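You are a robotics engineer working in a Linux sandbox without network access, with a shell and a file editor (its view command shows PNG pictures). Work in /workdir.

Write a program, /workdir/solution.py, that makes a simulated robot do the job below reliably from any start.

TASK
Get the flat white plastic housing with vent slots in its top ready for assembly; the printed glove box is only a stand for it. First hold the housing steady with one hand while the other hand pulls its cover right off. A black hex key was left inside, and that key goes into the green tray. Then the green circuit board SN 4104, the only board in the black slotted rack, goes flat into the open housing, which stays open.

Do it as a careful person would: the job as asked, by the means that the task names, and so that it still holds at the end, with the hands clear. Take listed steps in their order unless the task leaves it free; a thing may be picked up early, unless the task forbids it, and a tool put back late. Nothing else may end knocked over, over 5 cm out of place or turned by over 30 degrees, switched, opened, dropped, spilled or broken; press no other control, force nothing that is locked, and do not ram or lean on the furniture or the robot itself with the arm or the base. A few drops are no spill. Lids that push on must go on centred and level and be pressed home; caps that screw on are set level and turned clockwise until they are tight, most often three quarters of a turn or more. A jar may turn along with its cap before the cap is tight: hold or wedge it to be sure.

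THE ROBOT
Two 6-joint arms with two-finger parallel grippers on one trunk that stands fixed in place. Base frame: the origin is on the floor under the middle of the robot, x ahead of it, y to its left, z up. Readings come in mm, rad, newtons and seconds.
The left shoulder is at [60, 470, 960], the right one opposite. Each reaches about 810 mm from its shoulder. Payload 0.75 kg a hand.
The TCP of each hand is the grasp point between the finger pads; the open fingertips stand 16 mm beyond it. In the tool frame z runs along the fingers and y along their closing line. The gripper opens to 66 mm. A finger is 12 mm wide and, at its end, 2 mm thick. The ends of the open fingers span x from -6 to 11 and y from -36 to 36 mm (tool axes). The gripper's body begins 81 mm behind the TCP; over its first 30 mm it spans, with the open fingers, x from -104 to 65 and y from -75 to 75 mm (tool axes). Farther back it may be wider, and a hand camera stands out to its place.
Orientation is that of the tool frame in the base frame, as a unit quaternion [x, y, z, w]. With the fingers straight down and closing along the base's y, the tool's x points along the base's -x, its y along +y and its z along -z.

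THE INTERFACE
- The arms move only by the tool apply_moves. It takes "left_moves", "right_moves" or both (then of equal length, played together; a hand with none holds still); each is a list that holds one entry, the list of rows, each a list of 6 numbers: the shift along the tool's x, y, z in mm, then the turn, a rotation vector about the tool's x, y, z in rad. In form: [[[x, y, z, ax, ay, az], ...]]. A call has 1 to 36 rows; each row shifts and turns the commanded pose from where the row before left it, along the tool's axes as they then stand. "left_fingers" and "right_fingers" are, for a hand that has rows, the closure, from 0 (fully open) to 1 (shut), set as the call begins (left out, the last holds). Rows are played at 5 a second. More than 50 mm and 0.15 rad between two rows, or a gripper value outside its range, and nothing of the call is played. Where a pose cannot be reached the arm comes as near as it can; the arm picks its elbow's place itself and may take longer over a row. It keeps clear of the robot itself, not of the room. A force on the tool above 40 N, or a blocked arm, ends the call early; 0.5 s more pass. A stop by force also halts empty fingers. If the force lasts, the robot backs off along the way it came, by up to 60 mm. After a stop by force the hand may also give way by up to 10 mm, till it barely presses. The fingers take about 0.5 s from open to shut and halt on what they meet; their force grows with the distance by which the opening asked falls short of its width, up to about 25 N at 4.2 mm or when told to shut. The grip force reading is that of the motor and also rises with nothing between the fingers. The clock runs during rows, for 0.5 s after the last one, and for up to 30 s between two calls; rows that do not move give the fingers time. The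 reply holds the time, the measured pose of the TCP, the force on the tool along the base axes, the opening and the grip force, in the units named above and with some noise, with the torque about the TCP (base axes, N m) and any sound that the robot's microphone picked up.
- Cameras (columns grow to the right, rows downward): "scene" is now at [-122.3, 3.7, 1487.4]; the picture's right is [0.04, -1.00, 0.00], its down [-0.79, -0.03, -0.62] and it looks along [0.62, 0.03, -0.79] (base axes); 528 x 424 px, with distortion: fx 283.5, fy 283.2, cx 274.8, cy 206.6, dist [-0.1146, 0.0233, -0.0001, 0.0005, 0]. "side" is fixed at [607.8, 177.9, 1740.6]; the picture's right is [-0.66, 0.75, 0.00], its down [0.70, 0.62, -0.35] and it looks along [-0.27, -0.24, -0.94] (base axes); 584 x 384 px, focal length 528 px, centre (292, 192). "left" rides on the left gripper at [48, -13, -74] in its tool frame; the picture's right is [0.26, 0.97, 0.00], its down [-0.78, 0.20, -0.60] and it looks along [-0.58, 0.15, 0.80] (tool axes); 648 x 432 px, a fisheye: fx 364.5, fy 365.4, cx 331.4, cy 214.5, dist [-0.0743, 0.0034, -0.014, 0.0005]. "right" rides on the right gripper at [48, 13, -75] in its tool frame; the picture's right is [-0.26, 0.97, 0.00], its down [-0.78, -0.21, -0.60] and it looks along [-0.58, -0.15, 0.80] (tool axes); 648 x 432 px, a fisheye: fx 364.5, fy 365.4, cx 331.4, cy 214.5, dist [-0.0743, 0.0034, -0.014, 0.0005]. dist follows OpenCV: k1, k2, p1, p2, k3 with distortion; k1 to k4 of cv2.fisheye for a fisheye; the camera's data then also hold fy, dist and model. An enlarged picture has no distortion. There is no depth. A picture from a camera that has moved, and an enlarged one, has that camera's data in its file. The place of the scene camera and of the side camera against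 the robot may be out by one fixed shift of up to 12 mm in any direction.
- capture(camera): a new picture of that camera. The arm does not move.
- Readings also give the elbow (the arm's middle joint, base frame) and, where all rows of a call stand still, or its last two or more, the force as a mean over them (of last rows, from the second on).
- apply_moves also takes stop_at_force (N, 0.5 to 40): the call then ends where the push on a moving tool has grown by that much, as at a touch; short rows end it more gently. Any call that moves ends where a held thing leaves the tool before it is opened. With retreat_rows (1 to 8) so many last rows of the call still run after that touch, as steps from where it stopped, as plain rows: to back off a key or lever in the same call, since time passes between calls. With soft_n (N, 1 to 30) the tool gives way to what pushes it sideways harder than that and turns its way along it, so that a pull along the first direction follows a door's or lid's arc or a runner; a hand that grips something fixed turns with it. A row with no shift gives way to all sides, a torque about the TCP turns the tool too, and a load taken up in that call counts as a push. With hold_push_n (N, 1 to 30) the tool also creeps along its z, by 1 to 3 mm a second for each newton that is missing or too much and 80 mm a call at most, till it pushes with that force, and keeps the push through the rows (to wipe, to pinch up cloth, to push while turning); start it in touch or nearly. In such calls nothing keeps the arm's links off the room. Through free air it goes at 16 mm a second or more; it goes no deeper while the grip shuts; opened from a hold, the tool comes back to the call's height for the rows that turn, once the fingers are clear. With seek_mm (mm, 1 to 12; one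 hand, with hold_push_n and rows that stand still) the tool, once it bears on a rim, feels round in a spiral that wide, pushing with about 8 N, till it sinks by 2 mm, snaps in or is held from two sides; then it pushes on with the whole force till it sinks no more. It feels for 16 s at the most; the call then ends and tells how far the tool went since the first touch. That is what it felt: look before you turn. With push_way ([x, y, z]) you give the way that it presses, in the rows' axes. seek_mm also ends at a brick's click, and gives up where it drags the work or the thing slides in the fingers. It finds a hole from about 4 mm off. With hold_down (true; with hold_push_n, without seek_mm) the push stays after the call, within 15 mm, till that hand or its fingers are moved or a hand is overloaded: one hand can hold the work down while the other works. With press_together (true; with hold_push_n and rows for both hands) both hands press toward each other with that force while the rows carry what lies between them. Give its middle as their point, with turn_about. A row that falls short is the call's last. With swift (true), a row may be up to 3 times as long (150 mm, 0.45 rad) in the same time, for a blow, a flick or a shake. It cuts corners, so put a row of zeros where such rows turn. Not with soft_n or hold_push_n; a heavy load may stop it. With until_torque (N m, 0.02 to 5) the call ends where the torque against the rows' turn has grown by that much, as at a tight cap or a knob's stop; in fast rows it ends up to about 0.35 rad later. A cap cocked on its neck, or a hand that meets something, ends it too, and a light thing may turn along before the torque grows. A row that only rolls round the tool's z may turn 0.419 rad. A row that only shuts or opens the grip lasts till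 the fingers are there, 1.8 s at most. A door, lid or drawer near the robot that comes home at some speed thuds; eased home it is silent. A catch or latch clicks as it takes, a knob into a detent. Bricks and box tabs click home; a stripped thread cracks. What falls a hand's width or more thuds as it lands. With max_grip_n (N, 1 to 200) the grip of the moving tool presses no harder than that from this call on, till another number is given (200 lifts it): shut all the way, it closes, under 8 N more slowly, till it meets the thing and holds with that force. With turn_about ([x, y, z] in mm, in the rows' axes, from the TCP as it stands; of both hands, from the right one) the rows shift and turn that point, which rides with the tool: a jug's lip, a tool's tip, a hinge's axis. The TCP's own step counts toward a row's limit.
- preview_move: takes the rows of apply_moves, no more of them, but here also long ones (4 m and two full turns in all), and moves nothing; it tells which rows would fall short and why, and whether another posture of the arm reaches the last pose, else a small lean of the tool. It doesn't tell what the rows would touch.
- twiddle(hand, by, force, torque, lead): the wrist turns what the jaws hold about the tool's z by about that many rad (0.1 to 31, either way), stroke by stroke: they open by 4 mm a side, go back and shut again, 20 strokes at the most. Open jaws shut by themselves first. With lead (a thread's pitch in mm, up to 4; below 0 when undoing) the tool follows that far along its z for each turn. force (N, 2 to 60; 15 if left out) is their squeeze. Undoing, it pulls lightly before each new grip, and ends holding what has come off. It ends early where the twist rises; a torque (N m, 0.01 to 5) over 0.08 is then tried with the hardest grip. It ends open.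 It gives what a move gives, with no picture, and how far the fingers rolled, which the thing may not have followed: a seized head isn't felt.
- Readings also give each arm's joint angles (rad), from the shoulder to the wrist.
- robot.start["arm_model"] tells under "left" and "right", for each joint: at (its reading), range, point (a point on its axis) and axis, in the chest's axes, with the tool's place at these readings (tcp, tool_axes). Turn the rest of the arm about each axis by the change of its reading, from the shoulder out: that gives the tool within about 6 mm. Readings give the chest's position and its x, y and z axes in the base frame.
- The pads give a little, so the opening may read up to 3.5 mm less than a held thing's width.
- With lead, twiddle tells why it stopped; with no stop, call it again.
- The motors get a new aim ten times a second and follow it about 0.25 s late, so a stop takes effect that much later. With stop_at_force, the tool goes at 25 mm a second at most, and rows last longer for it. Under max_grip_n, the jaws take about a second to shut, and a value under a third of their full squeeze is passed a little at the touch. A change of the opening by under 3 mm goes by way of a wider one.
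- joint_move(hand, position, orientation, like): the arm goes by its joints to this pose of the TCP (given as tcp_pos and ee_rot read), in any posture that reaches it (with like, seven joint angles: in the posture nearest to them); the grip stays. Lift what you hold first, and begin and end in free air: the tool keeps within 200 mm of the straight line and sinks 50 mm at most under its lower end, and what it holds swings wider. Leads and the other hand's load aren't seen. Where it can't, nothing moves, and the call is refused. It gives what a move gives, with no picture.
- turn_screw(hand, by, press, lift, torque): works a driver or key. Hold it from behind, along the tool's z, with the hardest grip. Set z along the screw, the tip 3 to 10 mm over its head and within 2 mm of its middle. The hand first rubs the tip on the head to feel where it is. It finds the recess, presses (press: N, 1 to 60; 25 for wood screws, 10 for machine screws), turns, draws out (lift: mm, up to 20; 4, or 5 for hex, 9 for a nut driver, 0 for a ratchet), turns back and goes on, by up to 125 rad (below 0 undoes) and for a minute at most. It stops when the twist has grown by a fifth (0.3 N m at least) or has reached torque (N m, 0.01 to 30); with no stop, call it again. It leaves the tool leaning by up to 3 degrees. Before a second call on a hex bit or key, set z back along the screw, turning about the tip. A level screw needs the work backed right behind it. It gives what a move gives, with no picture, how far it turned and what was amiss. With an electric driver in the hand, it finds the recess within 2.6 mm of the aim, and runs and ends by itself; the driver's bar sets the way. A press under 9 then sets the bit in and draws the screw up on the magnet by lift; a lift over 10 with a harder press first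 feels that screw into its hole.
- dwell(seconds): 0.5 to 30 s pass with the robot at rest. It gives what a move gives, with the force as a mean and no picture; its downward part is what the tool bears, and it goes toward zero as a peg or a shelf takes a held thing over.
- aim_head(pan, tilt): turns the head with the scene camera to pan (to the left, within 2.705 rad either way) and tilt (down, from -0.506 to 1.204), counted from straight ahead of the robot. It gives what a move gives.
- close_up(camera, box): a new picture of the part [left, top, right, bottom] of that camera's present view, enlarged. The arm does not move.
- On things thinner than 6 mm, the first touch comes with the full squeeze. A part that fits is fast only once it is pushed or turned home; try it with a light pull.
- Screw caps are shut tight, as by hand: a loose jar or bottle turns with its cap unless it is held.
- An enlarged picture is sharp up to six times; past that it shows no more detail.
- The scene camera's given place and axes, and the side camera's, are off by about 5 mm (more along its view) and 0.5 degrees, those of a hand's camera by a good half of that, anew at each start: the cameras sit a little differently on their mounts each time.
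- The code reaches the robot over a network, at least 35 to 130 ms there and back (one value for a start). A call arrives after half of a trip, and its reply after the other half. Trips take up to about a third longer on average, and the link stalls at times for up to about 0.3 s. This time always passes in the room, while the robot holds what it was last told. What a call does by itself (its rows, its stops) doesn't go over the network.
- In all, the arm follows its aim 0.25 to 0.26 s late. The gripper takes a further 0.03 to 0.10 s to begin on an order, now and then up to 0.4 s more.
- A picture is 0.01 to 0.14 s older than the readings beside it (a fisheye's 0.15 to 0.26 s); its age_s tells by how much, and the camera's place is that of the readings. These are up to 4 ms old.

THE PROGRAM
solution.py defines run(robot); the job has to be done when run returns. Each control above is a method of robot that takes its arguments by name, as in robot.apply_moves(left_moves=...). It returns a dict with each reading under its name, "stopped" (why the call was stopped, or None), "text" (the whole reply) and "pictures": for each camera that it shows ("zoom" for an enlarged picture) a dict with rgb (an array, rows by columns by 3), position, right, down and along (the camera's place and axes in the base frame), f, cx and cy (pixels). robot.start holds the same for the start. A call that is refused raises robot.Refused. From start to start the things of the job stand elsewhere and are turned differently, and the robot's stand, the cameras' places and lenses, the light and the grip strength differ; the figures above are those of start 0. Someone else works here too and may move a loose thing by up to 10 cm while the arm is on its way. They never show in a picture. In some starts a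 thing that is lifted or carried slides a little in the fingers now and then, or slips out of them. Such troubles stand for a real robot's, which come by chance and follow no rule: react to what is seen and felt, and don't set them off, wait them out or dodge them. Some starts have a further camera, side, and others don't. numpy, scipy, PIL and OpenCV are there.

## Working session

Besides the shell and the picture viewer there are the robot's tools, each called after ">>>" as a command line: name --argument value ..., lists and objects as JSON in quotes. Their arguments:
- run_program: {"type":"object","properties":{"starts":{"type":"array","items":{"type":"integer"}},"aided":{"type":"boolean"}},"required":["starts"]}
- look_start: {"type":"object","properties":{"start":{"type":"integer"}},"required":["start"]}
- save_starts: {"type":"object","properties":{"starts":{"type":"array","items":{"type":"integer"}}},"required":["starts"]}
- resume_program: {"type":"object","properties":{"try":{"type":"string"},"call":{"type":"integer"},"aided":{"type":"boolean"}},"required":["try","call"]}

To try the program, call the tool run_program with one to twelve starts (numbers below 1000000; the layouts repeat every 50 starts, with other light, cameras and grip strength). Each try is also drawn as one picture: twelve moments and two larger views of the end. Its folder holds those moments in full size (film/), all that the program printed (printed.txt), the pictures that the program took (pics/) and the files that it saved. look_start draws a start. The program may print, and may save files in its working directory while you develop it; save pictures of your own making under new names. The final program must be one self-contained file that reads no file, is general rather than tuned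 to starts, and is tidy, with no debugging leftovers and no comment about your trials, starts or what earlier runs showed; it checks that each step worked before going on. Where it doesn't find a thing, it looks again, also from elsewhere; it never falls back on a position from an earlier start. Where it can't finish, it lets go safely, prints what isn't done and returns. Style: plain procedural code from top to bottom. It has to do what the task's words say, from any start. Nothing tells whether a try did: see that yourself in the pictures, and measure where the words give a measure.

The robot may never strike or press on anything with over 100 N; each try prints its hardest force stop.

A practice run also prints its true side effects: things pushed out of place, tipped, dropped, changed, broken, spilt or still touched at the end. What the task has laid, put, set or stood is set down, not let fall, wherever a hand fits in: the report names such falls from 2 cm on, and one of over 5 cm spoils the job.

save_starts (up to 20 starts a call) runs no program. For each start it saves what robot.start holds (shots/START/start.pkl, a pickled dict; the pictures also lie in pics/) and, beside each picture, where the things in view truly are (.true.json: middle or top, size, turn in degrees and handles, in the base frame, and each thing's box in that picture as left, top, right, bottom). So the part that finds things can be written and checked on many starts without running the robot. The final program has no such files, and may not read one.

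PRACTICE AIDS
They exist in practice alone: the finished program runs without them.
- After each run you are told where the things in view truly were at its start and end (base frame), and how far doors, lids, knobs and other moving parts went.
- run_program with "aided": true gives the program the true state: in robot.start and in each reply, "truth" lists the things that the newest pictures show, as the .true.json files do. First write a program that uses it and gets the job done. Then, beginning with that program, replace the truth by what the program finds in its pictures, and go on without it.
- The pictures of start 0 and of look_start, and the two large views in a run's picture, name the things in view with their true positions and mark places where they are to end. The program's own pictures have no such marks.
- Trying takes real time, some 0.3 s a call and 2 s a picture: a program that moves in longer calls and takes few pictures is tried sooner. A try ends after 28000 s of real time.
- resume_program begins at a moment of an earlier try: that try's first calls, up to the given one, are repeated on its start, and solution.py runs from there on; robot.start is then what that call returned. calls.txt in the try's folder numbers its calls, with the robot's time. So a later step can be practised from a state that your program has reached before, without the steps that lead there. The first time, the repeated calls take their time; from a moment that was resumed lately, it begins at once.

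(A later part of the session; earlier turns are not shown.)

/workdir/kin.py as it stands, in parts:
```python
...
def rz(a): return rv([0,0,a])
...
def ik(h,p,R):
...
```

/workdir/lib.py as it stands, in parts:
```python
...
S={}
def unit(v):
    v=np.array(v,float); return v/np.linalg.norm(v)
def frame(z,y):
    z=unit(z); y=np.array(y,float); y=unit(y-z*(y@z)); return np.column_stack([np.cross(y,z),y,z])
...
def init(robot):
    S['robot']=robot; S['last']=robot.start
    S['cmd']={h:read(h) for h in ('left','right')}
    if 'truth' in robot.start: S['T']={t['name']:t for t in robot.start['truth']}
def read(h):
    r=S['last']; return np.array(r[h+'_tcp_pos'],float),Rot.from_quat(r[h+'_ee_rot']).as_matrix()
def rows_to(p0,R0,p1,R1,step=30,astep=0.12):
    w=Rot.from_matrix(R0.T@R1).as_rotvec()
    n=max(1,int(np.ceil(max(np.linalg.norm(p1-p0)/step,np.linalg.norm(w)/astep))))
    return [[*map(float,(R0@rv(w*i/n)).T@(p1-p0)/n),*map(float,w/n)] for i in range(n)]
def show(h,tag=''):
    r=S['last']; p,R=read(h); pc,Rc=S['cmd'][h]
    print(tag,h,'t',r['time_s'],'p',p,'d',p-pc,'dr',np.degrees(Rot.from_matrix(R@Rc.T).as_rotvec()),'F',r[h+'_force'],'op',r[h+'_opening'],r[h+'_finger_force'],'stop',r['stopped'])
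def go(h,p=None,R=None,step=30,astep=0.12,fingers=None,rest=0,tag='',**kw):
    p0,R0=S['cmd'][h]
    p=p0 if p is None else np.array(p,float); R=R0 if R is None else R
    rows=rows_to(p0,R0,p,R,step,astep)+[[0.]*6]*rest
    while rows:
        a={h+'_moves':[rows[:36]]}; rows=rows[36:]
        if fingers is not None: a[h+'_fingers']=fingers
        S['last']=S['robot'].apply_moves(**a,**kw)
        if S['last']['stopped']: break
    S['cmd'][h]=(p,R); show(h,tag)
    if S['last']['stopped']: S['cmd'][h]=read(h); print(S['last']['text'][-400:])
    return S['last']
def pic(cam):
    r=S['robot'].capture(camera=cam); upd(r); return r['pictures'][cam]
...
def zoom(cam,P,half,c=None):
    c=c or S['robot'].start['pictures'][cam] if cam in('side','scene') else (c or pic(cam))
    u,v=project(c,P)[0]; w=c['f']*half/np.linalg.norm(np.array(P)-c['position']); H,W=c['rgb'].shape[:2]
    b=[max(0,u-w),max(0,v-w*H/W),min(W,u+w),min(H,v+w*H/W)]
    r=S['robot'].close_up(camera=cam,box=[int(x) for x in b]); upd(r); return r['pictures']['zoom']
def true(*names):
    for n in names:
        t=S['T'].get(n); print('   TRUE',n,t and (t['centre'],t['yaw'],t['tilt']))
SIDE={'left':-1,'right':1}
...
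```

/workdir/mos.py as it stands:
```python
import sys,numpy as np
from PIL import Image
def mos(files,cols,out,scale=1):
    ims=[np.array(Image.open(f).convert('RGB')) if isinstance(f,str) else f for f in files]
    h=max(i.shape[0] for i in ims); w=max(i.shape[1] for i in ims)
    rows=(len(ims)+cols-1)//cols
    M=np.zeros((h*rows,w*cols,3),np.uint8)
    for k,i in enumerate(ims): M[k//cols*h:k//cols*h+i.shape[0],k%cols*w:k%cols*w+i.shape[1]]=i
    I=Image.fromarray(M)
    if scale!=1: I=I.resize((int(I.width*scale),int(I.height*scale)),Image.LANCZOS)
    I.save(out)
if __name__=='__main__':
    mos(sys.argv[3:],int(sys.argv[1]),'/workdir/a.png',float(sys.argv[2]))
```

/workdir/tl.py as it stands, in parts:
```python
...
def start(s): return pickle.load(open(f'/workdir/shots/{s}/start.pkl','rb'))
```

>>> run_program --starts '[3]' --aided true

```text
start 3: the program ran to its end; ended at 23 s after 33 calls; force stops 0; side effects: none; picture: runs/006_start3/film.png
truly, at the start (base frame, mm): board housing middle [440.0, 8.0, 880.0], turned -90.0 degrees; green pass tray top [439.0, 261.0, 804.0], turned -46.0 degrees; circuit board middle [458.0, -262.0, 868.0], turned -90.0 degrees; near housing well top [440.0, 8.0, 870.0], turned -90.0 degrees; housing cover middle [440.0, 8.0, 897.0], turned -90.0 degrees; box of nitrile gloves middle [440.0, 8.0, 833.0], turned -90.0 degrees; board rack middle [440.0, -262.0, 830.0], turned -90.0 degrees; pass tray middle [439.0, 261.0, 812.0], turned -46.0 degrees; parts tray middle [632.0, 38.0, 811.0], turned -90.0 degrees; firmware button middle [635.0, -295.0, 833.0], slid to -0.0 (shut 0.0, open 4.0); radio module middle [632.0, 133.0, 819.0], turned -2.0 degrees
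truly, at the end (base frame, mm): board housing middle [438.0, -21.0, 880.0], turned -90.0 degrees; green pass tray top [439.0, 261.0, 804.0], turned -46.0 degrees; circuit board middle [458.0, -262.0, 868.0], turned -90.0 degrees; near housing well top [438.0, -21.0, 870.0], turned -90.0 degrees; housing cover middle [438.0, -21.0, 897.0], turned -90.0 degrees; box of nitrile gloves middle [440.0, 8.0, 833.0], turned -90.0 degrees; board rack middle [440.0, -262.0, 830.0], turned -90.0 degrees; parts tray middle [632.0, 38.0, 811.0], turned -90.0 degrees; radio module middle [632.0, 133.0, 819.0], turned -2.0 degrees; firmware button middle [635.0, -295.0, 833.0], slid to -0.0 (shut 0.0, open 4.0); pass tray middle [439.0, 261.0, 812.0], turned -46.0 degrees
truly, parts that move: firmware button slides from 0 (shut) to 4 (open) mm: -0 at the start, -0 to -0 on the way, -0 at the end
  0. ] F [15.0, 19.3, 10.4] op 0.1 23.7 stop None
 right t 12.6 p [411.3 -42.6 914.5] d [ -8.7 -20.6   4.5] dr [-0.3  0.2  0. ] F [16.0, 18.3, 11.6] op 0.1 24.0 stop None
 right t 13.4 p [411.4 -42.5 914.4] d [ -8.6 -20.5   6.4] dr [-0.2  0.1  0. ] F [13.6, 18.0, 11.5] op 0.1 23.7 stop None
 right t 14.4 p [411.6 -42.3 914.5] d [ -8.4 -20.3   8.5] dr [-0.2  0.   0. ] F [7.8, 8.5, 11.1] op 0.1 23.7 stop None
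 right t 15.2 p [412.3 -41.7 914.5] d [ -7.7 -19.7  10.5] dr [ 0.1 -0.2  0. ] F [8.5, 11.6, 12.1] op 0.1 24.2 stop None
 right t 16.0 p [412.6 -41.4 914.4] d [ -7.4 -19.4  12.4] dr [ 0.2 -0.3  0. ] F [11.9, 15.4, 16.0] op 0.1 24.0 stop None
   TRUE housing cover ([442.0, 10.0, 897.0], -90.0, 0)
   TRUE board housing ([442.0, 10.0, 880.0], -90.0, 0)
 right t 16.9 p [412.4 -41.7 914.4] d [ -7.6 -14.7  12.4] dr [ 1.  -0.7  0.1] F [16.7, 22.5, 13.8] op 0.1 23.8 stop None
   TRUE housing cover ([442.0, 10.0, 897.0], -90.0, 0)
   TRUE board housing ([442.0, 10.0, 880.0], -90.0, 0)
 right t 17.8 p [411.3 -44.4 914.4] d [ -8.7 -12.4  12.4] dr [ 1.1 -0.6  0.3] F [15.9, 22.5, 12.0] op 0.1 24.6 stop None
   TRUE housing cover ([440.0, 7.0, 897.0], -90.0, 0)
   TRUE board housing ([441.0, 7.0, 880.0], -90.0, 0)
 right t 18.7 p [410.4 -48.6 914.3] d [ -9.6 -11.6  12.3] dr [ 1.1 -0.6  0.5] F [15.6, 22.5, 12.3] op 0.1 24.7 stop None
   TRUE housing cover ([439.0, 3.0, 897.0], -90.0, 0)
   TRUE board housing ([439.0, 3.0, 880.0], -90.0, 0)
 right t 19.6 p [410.  -53.7 914.4] d [-10.  -11.7  12.4] dr [ 1.3 -0.6  0.5] F [13.5, 21.7, 12.9] op 0.1 24.1 stop None
   TRUE housing cover ([439.0, -2.0, 897.0], -90.0, 0)
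   TRUE board housing ([439.0, -2.0, 880.0], -90.0, 0)
 right t 20.5 p [409.6 -58.7 914.3] d [-10.4 -11.7  12.3] dr [ 1.3 -0.6  0.5] F [14.7, 21.1, 14.0] op 0.1 24.3 stop None
   TRUE housing cover ([438.0, -7.0, 897.0], -90.0, 0)
   TRUE board housing ([438.0, -7.0, 880.0], -90.0, 0)
 right t 21.4 p [409.4 -64.2 914.3] d [-10.6 -12.2  12.3] dr [ 1.3 -0.5  0.5] F [14.1, 21.5, 13.5] op 0.1 24.2 stop None
   TRUE housing cover ([438.0, -12.0, 897.0], -90.0, 0)
   TRUE board housing ([438.0, -12.0, 880.0], -90.0, 0)
 right t 22.3 p [409.2 -68.4 914.3] d [-10.8 -11.4  12.3] dr [ 1.3 -0.5  0.5] F [12.8, 20.6, 12.8] op 0.1 24.2 stop None
   TRUE housing cover ([438.0, -17.0, 897.0], -90.0, 0)
   TRUE board housing ([438.0, -16.0, 880.0], -90.0, 0)
 right t 23.4 p [411.1 -77.4 951.6] d [ -8.9 -20.4  -8.4] dr [-0.9  1.   0. ] F [-5.4, -5.0, -6.5] op 0.1 23.6 stop None
```

```bash
cd /workdir; cat $(ls -d runs/* | tail -1)/printed.txt
```

```text
away left t 2.2 p [ 252.9  328.7 1097.9] d [ 2.9 -1.3 -2.1] dr [-0.2  0.2  0. ] F [9.7, -7.1, 5.7] op 66.1 0.0 stop None
 right t 3.9 p [ 372.2  -14.1 1010.6] d [ -7.8 -22.1  10.6] dr [ 0.2 -0.2  0.1] F [-6.0, -8.9, -0.3] op 66.0 0.1 stop None
 right t 5.6 p [411.5 -42.1 936.1] d [ -8.5 -20.1 -13.9] dr [-1.6  1.1  0.1] F [23.2, 29.0, 3.2] op 0.1 24.2 stop None
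 right t 6.9 p [411.1 -42.6 914.8] d [ -8.9 -20.6 -10.2] dr [-1.4  1.   0. ] F [21.4, 26.1, 3.6] op 0.1 24.0 stop None
 right t 7.7 p [411.1 -42.7 914.7] d [ -8.9 -20.7  -7.3] dr [-1.1  0.8  0. ] F [20.6, 25.6, 4.6] op 0.1 23.8 stop None
 right t 8.6 p [411.1 -42.8 914.6] d [ -8.9 -20.8  -5.4] dr [-1.   0.7  0. ] F [19.6, 23.1, 6.0] op 0.1 24.5 stop None
 right t 9.3 p [411.1 -42.8 914.6] d [ -8.9 -20.8  -3.4] dr [-0.8  0.5  0. ] F [17.8, 23.0, 6.7] op 0.1 24.0 stop None
 right t 10.1 p [411.1 -42.8 914.5] d [ -8.9 -20.8  -1.5] dr [-0.6  0.5  0. ] F [18.1, 21.4, 7.6] op 0.1 24.2 stop None
 right t 10.9 p [411.1 -42.7 914.6] d [ -8.9 -20.7   0.6] dr [-0.6  0.2  0. ] F [7.8, 10.3, 4.5] op 0.1 23.8 stop None
 right t 11.7 p [411.2 -42.7 914.5] d [ -8.8 -20.7   2.5] dr [-0.3  0.2  0. ] F [15.0, 19.3, 10.4] op 0.1 23.7 stop None
 right t 12.6 p [411.3 -42.6 914.5] d [ -8.7 -20.6   4.5] dr [-0.3  0.2  0. ] F [16.0, 18.3, 11.6] op 0.1 24.0 stop None
 right t 13.4 p [411.4 -42.5 914.4] d [ -8.6 -20.5   6.4] dr [-0.2  0.1  0. ] F [13.6, 18.0, 11.5] op 0.1 23.7 stop None
 right t 14.4 p [411.6 -42.3 914.5] d [ -8.4 -20.3   8.5] dr [-0.2  0.   0. ] F [7.8, 8.5, 11.1] op 0.1 23.7 stop None
 right t 15.2 p [412.3 -41.7 914.5] d [ -7.7 -19.7  10.5] dr [ 0.1 -0.2  0. ] F [8.5, 11.6, 12.1] op 0.1 24.2 stop None
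 right t 16.0 p [412.6 -41.4 914.4] d [ -7.4 -19.4  12.4] dr [ 0.2 -0.3  0. ] F [11.9, 15.4, 16.0] op 0.1 24.0 stop None
   TRUE housing cover ([442.0, 10.0, 897.0], -90.0, 0)
   TRUE board housing ([442.0, 10.0, 880.0], -90.0, 0)
 right t 16.9 p [412.4 -41.7 914.4] d [ -7.6 -14.7  12.4] dr [ 1.  -0.7  0.1] F [16.7, 22.5, 13.8] op 0.1 23.8 stop None
   TRUE housing cover ([442.0, 10.0, 897.0], -90.0, 0)
   TRUE board housing ([442.0, 10.0, 880.0], -90.0, 0)
 right t 17.8 p [411.3 -44.4 914.4] d [ -8.7 -12.4  12.4] dr [ 1.1 -0.6  0.3] F [15.9, 22.5, 12.0] op 0.1 24.6 stop None
   TRUE housing cover ([440.0, 7.0, 897.0], -90.0, 0)
   TRUE board housing ([441.0, 7.0, 880.0], -90.0, 0)
 right t 18.7 p [410.4 -48.6 914.3] d [ -9.6 -11.6  12.3] dr [ 1.1 -0.6  0.5] F [15.6, 22.5, 12.3] op 0.1 24.7 stop None
   TRUE housing cover ([439.0, 3.0, 897.0], -90.0, 0)
   TRUE board housing ([439.0, 3.0, 880.0], -90.0, 0)
 right t 19.6 p [410.  -53.7 914.4] d [-10.  -11.7  12.4] dr [ 1.3 -0.6  0.5] F [13.5, 21.7, 12.9] op 0.1 24.1 stop None
   TRUE housing cover ([439.0, -2.0, 897.0], -90.0, 0)
   TRUE board housing ([439.0, -2.0, 880.0], -90.0, 0)
 right t 20.5 p [409.6 -58.7 914.3] d [-10.4 -11.7  12.3] dr [ 1.3 -0.6  0.5] F [14.7, 21.1, 14.0] op 0.1 24.3 stop None
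   TRUE housing cover ([438.0, -7.0, 897.0], -90.0, 0)
   TRUE board housing ([438.0, -7.0, 880.0], -90.0, 0)
 right t 21.4 p [409.4 -64.2 914.3] d [-10.6 -12.2  12.3] dr [ 1.3 -0.5  0.5] F [14.1, 21.5, 13.5] op 0.1 24.2 stop None
   TRUE housing cover ([438.0, -12.0, 897.0], -90.0, 0)
   TRUE board housing ([438.0, -12.0, 880.0], -90.0, 0)
 right t 22.3 p [409.2 -68.4 914.3] d [-10.8 -11.4  12.3] dr [ 1.3 -0.5  0.5] F [12.8, 20.6, 12.8] op 0.1 24.2 stop None
   TRUE housing cover ([438.0, -17.0, 897.0], -90.0, 0)
   TRUE board housing ([438.0, -16.0, 880.0], -90.0, 0)
 right t 23.4 p [411.1 -77.4 951.6] d [ -8.9 -20.4  -8.4] dr [-0.9  1.   0. ] F [-5.4, -5.0, -6.5] op 0.1 23.6 stop None
```

```bash
cd /workdir; python3 - <<'E'
s=open('lib0.py').read()
s=s.replace("    rows=rows_to(p0,R0,p,R,step,astep)+","    if not ik(h,p,R): print('UNREACHABLE',h,p)\n    rows=rows_to(p0,R0,p,R,step,astep)+")
s=s.replace("'stop',r['stopped'])","r['stopped'] or '',*[l for l in r['text'].split('\\n') if ':' not in l or 'sound' in l or 'hear' in l or 'reach' in l])")
s=s.replace("        t=S['T'].get(n); print('   TRUE',n,t and (t['centre'],t['yaw'],t['tilt']))","        t=S['T'].get(n); print('  ',n,t and (t['centre'],t['yaw'],t['tilt']),end='')\n    print()")
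open('lib0.py','w').write(s)
E
cat lib0.py kin.py > lib.py
cat > exp.py <<'E'
import sys,io
def run(robot):
    out=sys.stdout; sys.stdout=open('log.txt','w')
    try: body(robot)
    finally: sys.stdout.close(); sys.stdout=out
def body(robot):
    init(robot)
    H=np.array(S['T']['board housing']['centre'])
    RL=frame([0,-1,-1],[1,0,0]); tipL=H+[0,71.5,0]-16*RL[:,2]
    go('left',tipL+[0,60,100],RL,fingers=1)
    go('left',tipL+[0,15,0],RL,rest=2)
    go('left',tipL+[0,0,0],RL,step=5,rest=2)
    R=frame([0,0,-1],[0,1,0]); tip=H+[0,-71.5,12+16]
    go('right',tip+[0,-25,70],R,fingers=1)
    go('right',tip+[0,-25,0],R,rest=2)
    zoom('side',H,130); zoom('scene',H,130); true('housing cover','board housing')
    for y in range(-10,70,8):
        go('right',tip+[0,y,0],R,step=4)
        go('left',tipL+[0,-max(0,y-10)*0.5,0],RL,step=4)
        zoom('scene',H,130); true('housing cover','board housing')
E
cat lib.py exp.py > solution.py
```

```text
(no output)
```

>>> run_program --starts '[39]' --aided true

```text
start 39: the program ran to its end; ended at 35 s after 37 calls; force stops 3, the hardest at 40 N; side effects: housing/cap is still touched; picture: runs/007_start39/film.png
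truly, at the start (base frame, mm): board housing middle [390.0, -53.0, 880.0], turned -90.0 degrees; green pass tray top [341.0, 250.0, 804.0], turned 141.0 degrees; circuit board middle [408.0, -323.0, 868.0], turned -90.0 degrees; near housing well top [390.0, -53.0, 870.0], turned -90.0 degrees; housing cover middle [390.0, -53.0, 897.0], turned -90.0 degrees; box of nitrile gloves middle [390.0, -53.0, 833.0], turned -90.0 degrees; board rack middle [390.0, -323.0, 830.0], turned -90.0 degrees; pass tray middle [341.0, 250.0, 812.0], turned 141.0 degrees; radio module middle [582.0, 72.0, 819.0], turned -2.0 degrees; parts tray middle [582.0, -23.0, 811.0], turned -90.0 degrees; firmware button middle [585.0, -345.0, 833.0], slid to -0.0 (shut 0.0, open 4.0); belt direction switch middle [578.0, 350.0, 886.0], turned to -25.0 degrees (shut -25.0, open 25.0)
truly, at the end (base frame, mm): board housing middle [396.0, -47.0, 880.0], turned -90.0 degrees; hex key middle [396.0, -47.0, 872.0], turned -90.0 degrees; green pass tray top [341.0, 250.0, 804.0], turned 141.0 degrees; circuit board middle [408.0, -323.0, 868.0], turned -90.0 degrees; near housing well top [396.0, -47.0, 870.0], turned -90.0 degrees; housing cover middle [421.0, -14.0, 898.0], turned -104.0 degrees; box of nitrile gloves middle [390.0, -53.0, 833.0], turned -90.0 degrees; radio module middle [582.0, 72.0, 819.0], turned -2.0 degrees; parts tray middle [582.0, -23.0, 811.0], turned -90.0 degrees; pass tray middle [341.0, 250.0, 812.0], turned 141.0 degrees; board rack middle [390.0, -323.0, 830.0], turned -90.0 degrees; belt direction switch middle [578.0, 350.0, 886.0], turned to -25.0 degrees (shut -25.0, open 25.0); firmware button middle [585.0, -345.0, 833.0], slid to -0.0 (shut 0.0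, open 4.0); shuttle switch middle [653.0, 350.0, 886.0], turned to -25.0 degrees (shut -25.0, open 25.0); belt stop button middle [590.0, 410.0, 868.0], slid to -0.0 (shut 0.0, open 4.0); reset button middle [662.0, 410.0, 868.0], slid to -0.0 (shut 0.0, open 4.0)
truly, parts that move: firmware button slides from 0 (shut) to 4 (open) mm: -0 at the start, -0 to -0 on the way, -0 at the end; belt direction switch turns from -25 (shut) to 25 (open) degrees: -25 at the start, -25 to -25 on the way, -25 at the end; shuttle switch turns from -25 (shut) to 25 (open) degrees: -25 at the start, -25 to -25 on the way, -25 at the end; belt stop button slides from 0 (shut) to 4 (open) mm: -0 at the start, -0 to -0 on the way, -0 at the end; reset button slides from 0 (shut) to 4 (open) mm: -0 at the start, -0 to -0 on the way, -0 at the end; belt start button slides from 0 (shut) to 4 (open) mm: -0 at the start, -0 to -0 on the way, -0 at the end
```

```bash
cd /workdir; D=$(ls -d runs/* | tail -1); ls $D; cat $D/log.txt;  python3 mos.py 4 0.8 $D/pics/*zoom.png
```

```text
calls.txt
film
film.png
log.txt
pics
printed.txt
solution.py
 left t 3.7 p [387.5  91.9 994.6] d [-2.5  2.1  3.3] dr [-0.1 -0.3  0.1] F [-11.8, 7.6, -1.9] op 0.0 22.0 
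 left t 5.5 p [389.2  47.4 894.9] d [-0.8  2.6  3.6] dr [-0.3  0.3 -0. ] F [-8.2, 9.5, 3.7] op 0.0 22.0 
 left t 7.2 p [388.5  32.  895.5] d [-1.5  2.2  4.2] dr [-0.5  0.  -0.2] F [-9.4, 10.5, 2.8] op 0.0 22.2 
 right t 8.6 p [ 387.9 -149.8  980. ] d [-2.1 -0.3  2. ] dr [-0.2  0.3 -0.1] F [-13.0, -11.5, -3.9] op 0.1 22.0 
 right t 10.2 p [ 392.4 -146.7  914.4] d [2.4 2.8 6.4] dr [ 0.6 -0.3 -0.1] F [2.3, 3.1, 5.4] op 0.1 22.0 
   housing cover ([390.0, -53.0, 897.0], -90.0, 0)   board housing ([390.0, -53.0, 880.0], -90.0, 0)
 right t 12.0 p [ 390.8 -136.3  910.9] d [ 0.8 -1.8  2.9] dr [ 0.2  0.  -0.1] F [-12.1, -14.2, -2.5] op 0.1 22.1 
 left t 12.8 p [389.2  31.2 896.3] d [-0.8  1.4  5. ] dr [-0.5 -0.1 -0.1] F [-6.2, 6.8, 2.6] op 0.0 21.9 
   housing cover ([390.0, -53.0, 897.0], -90.0, 0)   board housing ([390.0, -53.0, 880.0], -90.0, 0)
 right t 14.0 p [ 392.1 -131.4  910.6] d [ 2.1 -4.9  2.6] dr [-0.2  0.1 -0.2] F [-13.9, -19.2, -0.6] op 0.1 22.1 
 left t 14.9 p [390.7  32.2 895.7] d [0.7 2.4 4.4] dr [-0.4 -0.2 -0.1] F [-5.4, 7.5, 2.6] op 0.0 21.8 
   housing cover ([392.0, -51.0, 897.0], -90.0, 0)   board housing ([392.0, -51.0, 880.0], -90.0, 0)
 right t 16.1 p [ 395.6 -128.5  910.6] d [  5.6 -10.    2.6] dr [-0.7  0.  -0.3] F [-14.8, -24.4, 0.1] op 0.1 21.6 
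 left t 16.9 p [394.2  34.9 895.3] d [4.2 5.1 4. ] dr [-0.3 -0.3  0.4] F [-2.6, 8.9, 4.0] op 0.0 22.3 
   housing cover ([395.0, -48.0, 897.0], -90.0, 0)   board housing ([395.0, -48.0, 880.0], -90.0, 0)
 right t 18.1 p [ 397.  -123.7  910.7] d [  7.  -13.2   2.7] dr [-1.   0.  -0.5] F [-14.4, -26.4, -0.7] op 0.1 22.1  heard: pop
 left t 18.9 p [396.1  36.6 895.3] d [6.1 8.8 4. ] dr [-0.2 -0.3  0.7] F [-9.0, 17.9, 3.9] op 0.0 22.2 
   housing cover ([397.0, -44.0, 897.0], -90.0, 0)   board housing ([395.0, -49.0, 880.0], -90.0, 0)
 right t 20.2 p [ 400.  -121.3  910.2] d [ 10.  -18.8   2.2] dr [-1.5 -0.1 -0.7] F [-15.2, -30.9, 0.6] op 0.1 22.2 
 left t 21.0 p [400.2  38.4 894.9] d [10.2 14.6  3.6] dr [ 0.3 -0.3  1.3] F [-12.6, 27.3, 4.3] op 0.0 22.1 
   housing cover ([401.0, -41.0, 896.0], -91.0, 0)   board housing ([395.0, -49.0, 879.0], -90.0, 0)
 right t 22.4 p [ 405.1 -121.2  910. ] d [ 15.1 -26.7   2. ] dr [-2.5 -0.2 -1. ] F [5.2, 3.9, 8.5] op 0.2 0.7 stopped in row 2 (right hand): the force on the tool passed its limit at 40 N (the readings are from after the stop); the commanded pose is now the measured one
 1186.2]
right joints allow a turn about the tool's z of: [2.094, -3.84]
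chest position: [0.2, 0.0, 960.1]
chest axes: [[1.0, 0.0, 0.0], [0.0, 1.0, 0.0], [0.0, 0.0, 1.0]]
head pan, tilt: [-0.037, 0.878]
stops so far: 1, the hardest at 40 N
stopped in row 2 (right hand): the force on the tool passed its limit at 40 N (the readings are from after the stop); the commanded pose is now the measured one
 left t 23.3 p [403.4  40.  895.1] d [13.4 20.2  3.8] dr [ 0.4 -0.5  1.5] F [-8.9, 11.3, 0.3] op 0.0 22.2 
   housing cover ([406.0, -40.0, 897.0], -89.0, 0)   board housing ([395.0, -49.0, 880.0], -90.0, 0)
 right t 26.1 p [ 403.8 -110.   909.9] d [ 13.8 -23.5   1.9] dr [-2.1 -0.6 -2.3] F [-15.1, -36.3, 0.0] op 0.1 0.0 
 left t 26.9 p [415.3  49.2 894.8] d [25.3 33.4  3.5] dr [ 1.  -1.   2.8] F [-12.0, 27.9, 2.6] op 0.0 22.3 
   housing cover ([412.0, -30.0, 897.0], -95.0, 0)   board housing ([396.0, -47.0, 880.0], -90.0, 0)
 right t 28.0 p [ 404.7 -108.7  910. ] d [ 14.7 -30.2   2. ] dr [-2.3 -0.6 -2.3] F [8.2, 8.5, 5.2] op 0.1 0.0 stopped in row 2 (right hand): the force on the tool passed its limit at 40 N (the readings are from after the stop); the commanded pose is now the measured one
]
right joints allow a turn about the tool's z of: [2.094, -3.84]
chest position: [0.1, 0.0, 960.1]
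chest axes: [[1.0, 0.0, 0.0001], [0.0, 1.0, 0.0], [-0.0001, 0.0, 1.0]]
head pan, tilt: [-0.037, 0.878]
stops so far: 2, the hardest at 40 N
stopped in row 2 (right hand): the force on the tool passed its limit at 40 N (the readings are from after the stop); the commanded pose is now the measured one
 left t 28.9 p [418.5  49.8 896.3] d [28.5 38.   5. ] dr [ 1.  -1.2  3. ] F [-10.0, 12.0, 0.4] op 0.0 21.9 
   housing cover ([414.0, -29.0, 898.0], -95.0, 2)   board housing ([396.0, -47.0, 880.0], -90.0, 0)
 right t 31.9 p [401.8 -93.6 909.7] d [ 11.8 -23.1   1.7] dr [-2.2 -0.5 -1.7] F [-17.1, -35.4, -0.6] op 0.1 0.1 
 left t 32.7 p [433.5  61.1 895.3] d [43.5 53.3  4. ] dr [ 1.6 -1.7  4.7] F [-9.2, 26.7, 3.0] op 0.0 21.9 
   housing cover ([419.0, -16.0, 897.0], -103.0, 1)   board housing ([396.0, -47.0, 880.0], -90.0, 0)
 right t 33.9 p [401.9 -91.5 909.3] d [ 11.9 -29.    1.3] dr [-2.2 -0.3 -1.8] F [10.2, 12.2, 4.3] op 0.1 0.0 stopped in row 2 (right hand): the force on the tool passed its limit at 40 N (the readings are from after the stop); the commanded pose is now the measured one
]
right joints allow a turn about the tool's z of: [2.094, -3.84]
chest position: [0.1, 0.0, 960.1]
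chest axes: [[1.0, 0.0, 0.0001], [0.0, 1.0, 0.0], [-0.0001, 0.0, 1.0]]
head pan, tilt: [-0.037, 0.878]
stops so far: 3, the hardest at 40 N
stopped in row 2 (right hand): the force on the tool passed its limit at 40 N (the readings are from after the stop); the commanded pose is now the measured one
 left t 34.7 p [436.7  62.4 896.2] d [46.7 58.6  4.9] dr [ 1.6 -1.9  5.1] F [-9.6, 10.4, 0.8] op 0.0 21.7 
   housing cover ([421.0, -14.0, 898.0], -104.0, 2)   board housing ([396.0, -47.0, 880.0], -90.0, 0)
```

View /workdir/a.png

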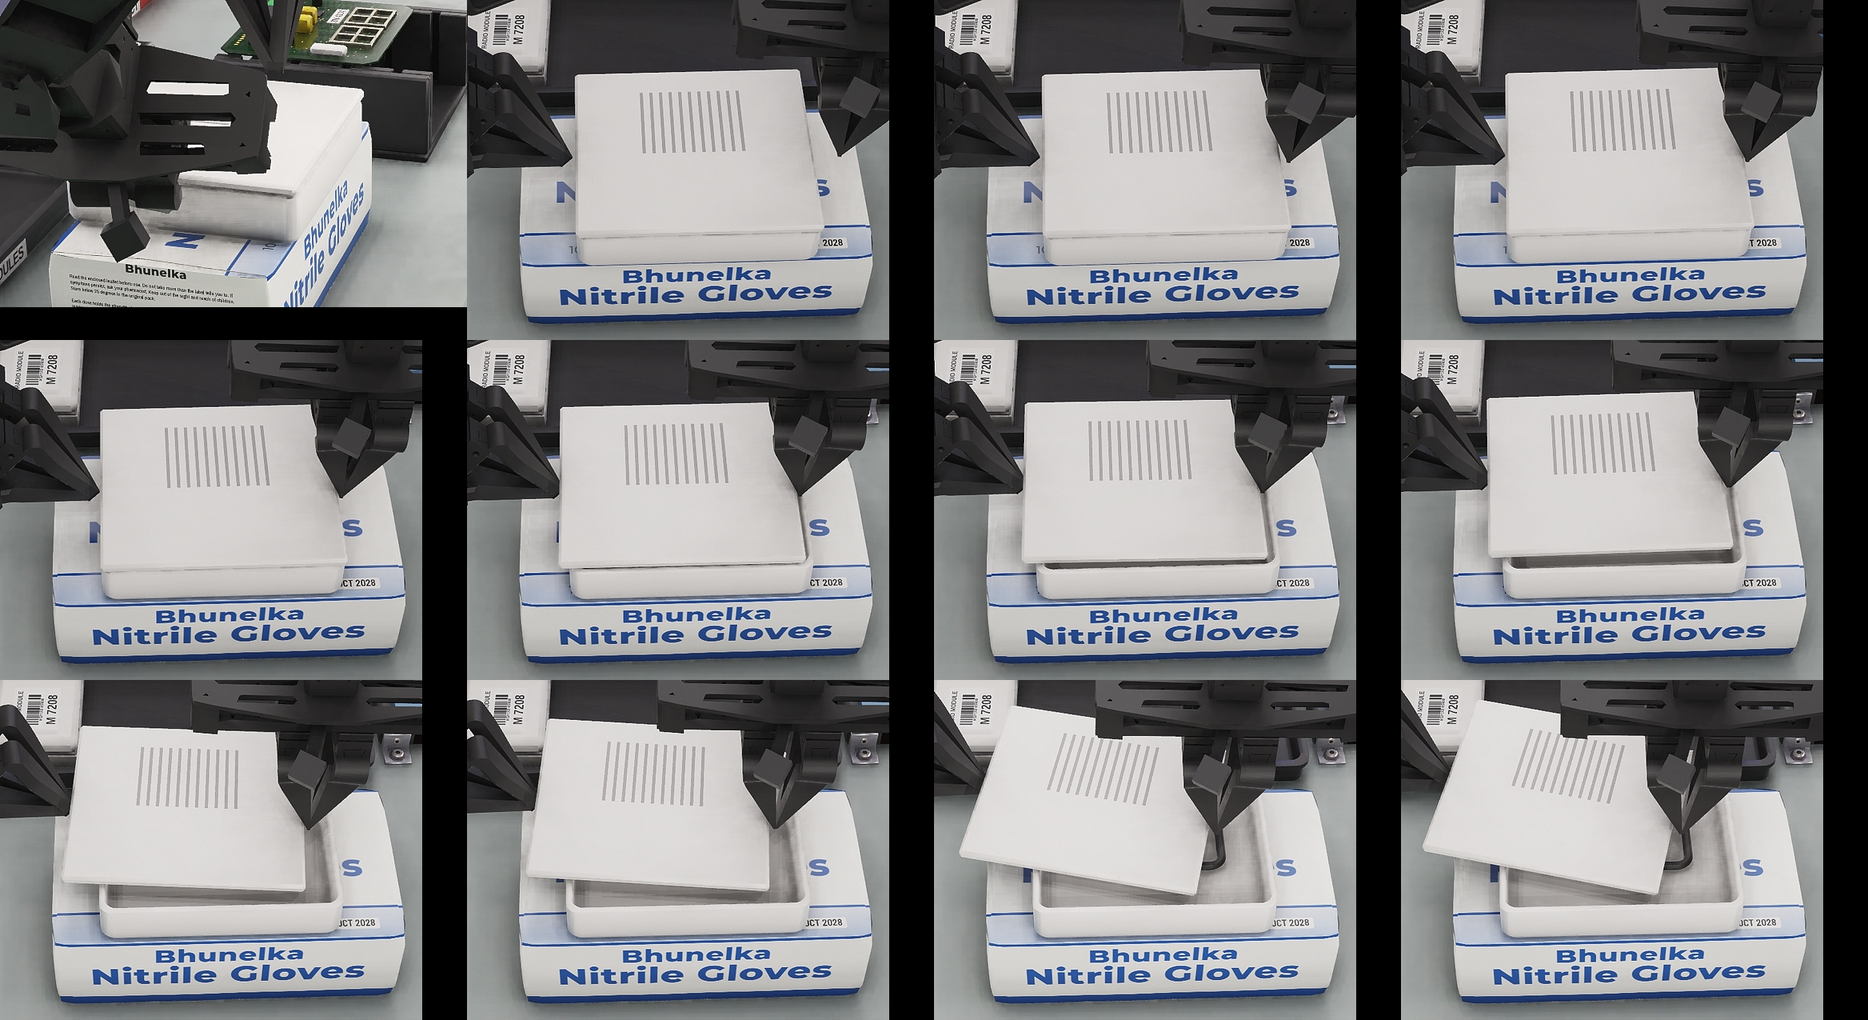

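```bash
cd /workdir; cat >> kin.py <<'E'
import sys
def run(robot):
    out=sys.stdout; sys.stdout=open('log.txt','w')
    try: init(robot); body(robot)
    finally: sys.stdout.close(); sys.stdout=out
E
sed -i "s/; print(S\['last'\]\['text'\]\[-400:\])//" lib0.py
cat lib0.py kin.py > lib.py
cat > exp.py <<'E'
def body(robot):
    H=np.array(S['T']['board housing']['centre'])
    c=robot.start['pictures']['side']
    P=np.array([400,200,1000.]); v=unit(P-c['position'])
    z=unit(np.array([0,0,-1.])-v*(-v[2])); y=np.cross(v,z)
    R=frame(z,y if y[1]>0 else -y)
    go('left',P,R,rest=2); zoom('side',P-60*z,170); pic('left')
    go('left',P,R,rest=3,fingers=1); zoom('side',P-60*z,170); pic('left')
    go('left',P,R@rz(-np.pi/2),rest=2); zoom('side',P-60*z,170); zoom('side',P-20*z,70)
    go('left',P,R,rest=3,fingers=0)
    pit=np.radians(25); d=unit([1,-1,0]); z=d*np.cos(pit)+np.array([0,0,-np.sin(pit)]); R=frame(z,[1,1,0])
    C=H+[-64,71.5,0]
    tip=C+d*30
    go('left',tip-16*z-d*70+[0,0,100],R)
    go('left',tip-16*z-d*70,R,rest=2); pic('left')
    go('left',tip-16*z-d*10,R,step=15,rest=2); pic('left'); zoom('scene',C,100); true('housing cover','board housing')
    go('left',tip-16*z+d*5,R,step=5,rest=2); pic('left'); zoom('scene',C,100); true('housing cover','board housing')
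    for f in (0.1,0.2,0.3,0.5):
        go('left',fingers=f,rest=3); zoom('scene',C,100); true('housing cover','board housing')
    go('left',tip-16*z-d*15,R,step=5,rest=2); zoom('scene',C,100); true('housing cover','board housing')
E
cat lib.py exp.py > solution.py
```

```text
(no output)
```

>>> run_program --starts '[6]' --aided true

```text
start 6: the program ran to its end; ended at 28 s after 29 calls; force stops 0; side effects: gloves is still touched; picture: runs/008_start6/film.png
truly, at the start (base frame, mm): board housing middle [440.0, 120.0, 880.0], turned -90.0 degrees; green pass tray top [446.0, 426.0, 804.0], turned -179.0 degrees; circuit board middle [458.0, -150.0, 868.0], turned -90.0 degrees; near housing well top [440.0, 120.0, 870.0], turned -90.0 degrees; housing cover middle [440.0, 120.0, 897.0], turned -90.0 degrees; board rack middle [440.0, -150.0, 830.0], turned -90.0 degrees; box of nitrile gloves middle [440.0, 120.0, 833.0], turned -90.0 degrees; pass tray middle [446.0, 426.0, 812.0], turned -179.0 degrees; belt direction switch middle [628.0, 350.0, 886.0], turned to -25.0 degrees (shut -25.0, open 25.0); belt stop button middle [640.0, 410.0, 868.0], slid to -0.0 (shut 0.0, open 4.0); radio module middle [632.0, 245.0, 819.0], turned -2.0 degrees; belt start button middle [640.0, 465.0, 868.0], slid to -0.0 (shut 0.0, open 4.0)
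truly, at the end (base frame, mm): board housing middle [455.0, 119.0, 880.0], turned -97.0 degrees; green pass tray top [446.0, 426.0, 804.0], turned -179.0 degrees; circuit board middle [458.0, -150.0, 868.0], turned -90.0 degrees; near housing well top [455.0, 119.0, 870.0], turned -97.0 degrees; housing cover middle [455.0, 119.0, 897.0], turned -97.0 degrees; box of nitrile gloves middle [441.0, 117.0, 833.0], turned -90.0 degrees; pass tray middle [446.0, 426.0, 812.0], turned -179.0 degrees; radio module middle [632.0, 245.0, 819.0], turned -2.0 degrees; parts tray middle [632.0, 150.0, 811.0], turned -90.0 degrees; belt direction switch middle [628.0, 350.0, 886.0], turned to -25.0 degrees (shut -25.0, open 25.0); board rack middle [440.0, -150.0, 830.0], turned -90.0 degrees; belt stop button middle [640.0, 410.0, 868.0], slid to -0.0 (shut 0.0, open 4.0); shuttle switch middle [703.0, 350.0, 886.0], turned to -25.0 degrees (shut -25.0, open 25.0); belt start button middle [640.0, 465.0, 868.0], slid to -0.0 (shut 0.0, open 4.0); reset button middle [712.0, 410.0, 868.0], slid to -0.0 (shut 0.0, open 4.0); belt speed dial middle [712.0, 465.0, 872.0], turned to 90.0 degrees (shut 0.0, open 180.0)
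truly, parts that move: belt direction switch turns from -25 (shut) to 25 (open) degrees: -25 at the start, -25 to -25 on the way, -25 at the end; belt stop button slides from 0 (shut) to 4 (open) mm: -0 at the start, -0 to -0 on the way, -0 at the end; belt start button slides from 0 (shut) to 4 (open) mm: -0 at the start, -0 to -0 on the way, -0 at the end; shuttle switch turns from -25 (shut) to 25 (open) degrees: -25 at the start, -25 to -25 on the way, -25 at the end; reset button slides from 0 (shut) to 4 (open) mm: -0 at the start, -0 to -0 on the way, -0 at the end; belt speed dial turns from 0 (shut) to 180 (open) degrees: 90 at the start, 90 to 90 on the way, 90 at the end; main switch turns from 0 (shut) to 90 (open) degrees: 90 at the start, 90 to 90 on the way, 90 at the end
```

```bash
cd /workdir; D=$(ls -d runs/* | tail -1); cat $D/log.txt;  python3 mos.py 4 0.75 $(ls $D/pics/*.png | grep -v /000 | head -12)
```

```text
 left t 2.2 p [398.5 203.3 999.1] d [-1.5  3.3 -0.9] dr [0.1 0.6 0.2] F [-10.3, 11.5, -3.1] op 65.9 0.1 
 left t 4.1 p [ 399.3  201.9 1000.2] d [-0.7  1.9  0.2] dr [0.3 0.3 0.4] F [-7.2, 8.4, -3.9] op 0.0 22.3 
 left t 8.0 p [ 399.8  201.1 1000.1] d [-0.2  1.1  0.1] dr [0.3 0.1 0. ] F [-7.2, 8.7, -3.7] op 0.0 22.3 
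 left t 12.0 p [ 399.6  200.7 1000. ] d [-0.4  0.7  0. ] dr [0.1 0.1 0.2] F [-5.7, 5.9, -2.4] op 66.2 0.0 
 left t 14.5 p [349.8 222.9 986.6] d [12.3 -7.1 -0.2] dr [3.  8.4 9.4] F [7.5, -11.4, 0.7] op 66.2 0.0  left hand out of reach, approached as far as the arm can: row 9 (row 9: the arm can't take that pose from this posture; short by 5.0 mm and 0.105 rad)
 left t 16.5 p [338.  225.9 895.7] d [ 0.5 -4.1  8.9] dr [2.3 7.3 9.5] F [3.7, -1.0, 8.8] op 66.2 0.1 
 left t 18.5 p [381.1 193.  884.8] d [ 1.2  5.4 -2. ] dr [2.8 7.7 9.7] F [-9.1, 6.4, 4.2] op 66.2 0.1 
   housing cover ([441.0, 119.0, 897.0], -90.0, 0)   board housing ([441.0, 119.0, 880.0], -90.0, 0)
 left t 20.2 p [392.1 184.  884.4] d [ 1.6  7.  -2.4] dr [2.7 7.4 9.5] F [-10.2, 7.0, 5.4] op 66.2 0.0 
   housing cover ([448.0, 117.0, 897.0], -93.0, 0)   board housing ([448.0, 117.0, 880.0], -93.0, 0)
 left t 21.7 p [393.3 184.8 884.2] d [ 2.8  7.8 -2.6] dr [3.  7.1 9.7] F [-6.3, 7.3, 2.7] op 59.0 0.2 
   housing cover ([450.0, 118.0, 897.0], -94.0, 0)   board housing ([450.0, 118.0, 880.0], -94.0, 0)
 left t 23.1 p [393.4 184.4 884.3] d [ 2.9  7.4 -2.5] dr [3.1 7.2 9.6] F [-7.7, 6.2, 4.1] op 53.2 0.1 
   housing cover ([452.0, 118.0, 897.0], -95.0, 0)   board housing ([452.0, 118.0, 880.0], -95.0, 0)
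 left t 24.7 p [393.2 183.8 884.2] d [ 2.7  6.8 -2.6] dr [3.1 7.3 9.4] F [-5.6, 3.9, 3.5] op 45.9 0.0 
   housing cover ([453.0, 119.0, 897.0], -96.0, 0)   board housing ([453.0, 119.0, 880.0], -96.0, 0)
 left t 26.4 p [393.8 184.1 884.1] d [ 3.3  7.1 -2.7] dr [2.9 7.3 9.9] F [-3.9, 2.3, 7.0] op 32.9 0.1 
   housing cover ([455.0, 119.0, 897.0], -97.0, 0)   board housing ([455.0, 119.0, 880.0], -97.0, 0)
 left t 28.2 p [381.6 193.  883.8] d [ 5.2  1.9 -3. ] dr [3.3 7.2 9.8] F [10.3, -7.8, -2.8] op 32.9 0.1 
   housing cover ([455.0, 119.0, 897.0], -97.0, 0)   board housing ([455.0, 119.0, 880.0], -97.0, 0)
```

View /workdir/a.png

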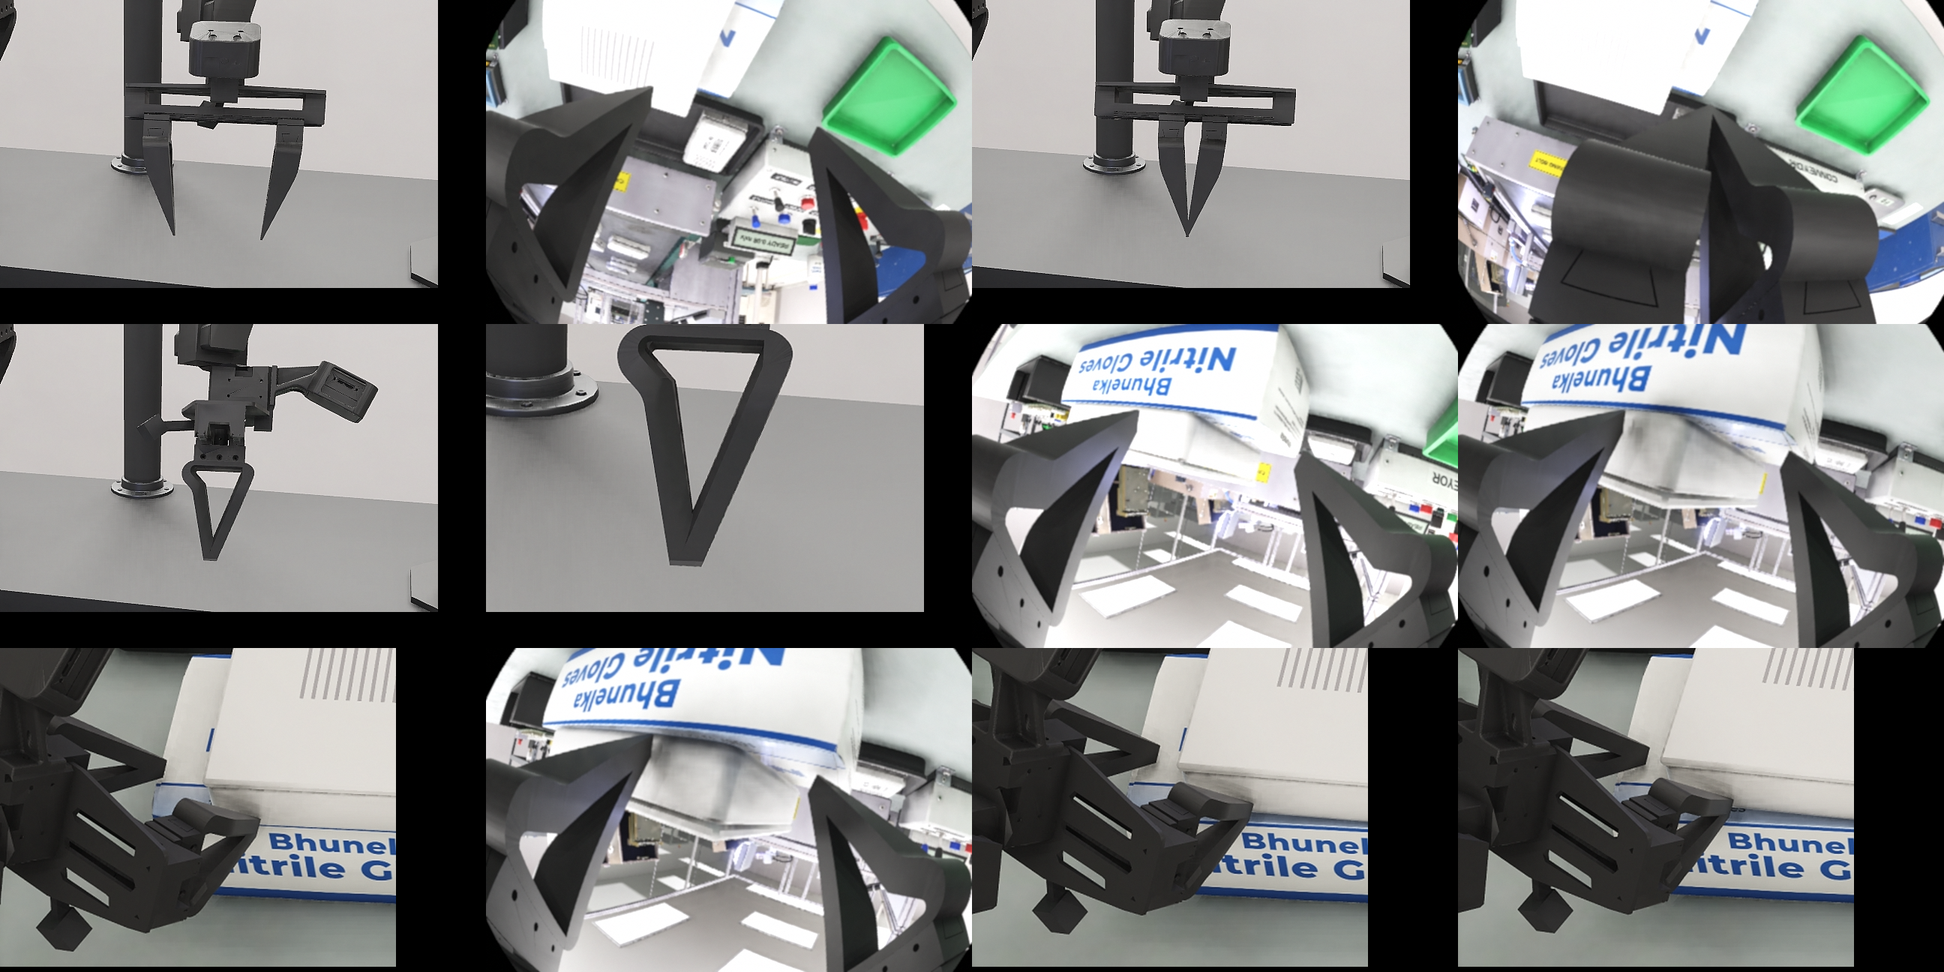

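```bash
cd /workdir; cat > exp.py <<'E'
def body(robot):
    H=np.array(S['T']['board housing']['centre']); B=np.array(S['T']['circuit board']['centre'])
    go('left',[250,330,1100])
    pit=np.radians(62); d=unit([1,1,0]); z=d*np.cos(pit)+np.array([0,0,-np.sin(pit)]); R=frame(z,[-1,1,0])
    C=H+[-64,-71.5,0]
    tip=C+d*14
    go('right',tip-16*z-d*40+[0,0,100],R)
    go('right',tip-16*z-d*20+[0,0,-3],R,rest=2); pic('right')
    go('right',tip-16*z+[0,0,-3],R,step=5,rest=2); pic('right'); zoom('scene',C,100); true('housing cover','board housing')
    for f in (0.3,0.4,0.5,0.6,0.7):
        go('right',fingers=f,rest=3); zoom('scene',C,100); true('housing cover','board housing')
    go('right',tip-16*z-d*15+[0,0,-3],R,step=5,rest=2); zoom('scene',C,100); true('housing cover','board housing')
    go('right',tip-16*z-d*15+[0,0,80],R,fingers=0)
    R=frame([0,0,-1],[0,1,0])
    go('right',B+[-20,0,110],R,rest=2); c=pic('right'); zoom('right',B,100,c)
    go('right',B+[33,14,60],R,rest=2); c=pic('right'); zoom('right',B,100,c)
    go('right',B+[33,14,12],R,rest=2,fingers=0.35,step=10); c=pic('right'); zoom('scene',B,100)
    go('right',fingers=1,rest=4);  c=pic('right'); zoom('scene',B,100); true('circuit board')
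    go('right',B+[33,14,52],R,rest=2,step=10); c=pic('right'); zoom('scene',B,100); zoom('side',B,150);true('circuit board')
    go('right',rest=25); zoom('scene',B,100);true('circuit board')
E
cat lib.py exp.py > solution.py
```

```text
(no output)
```

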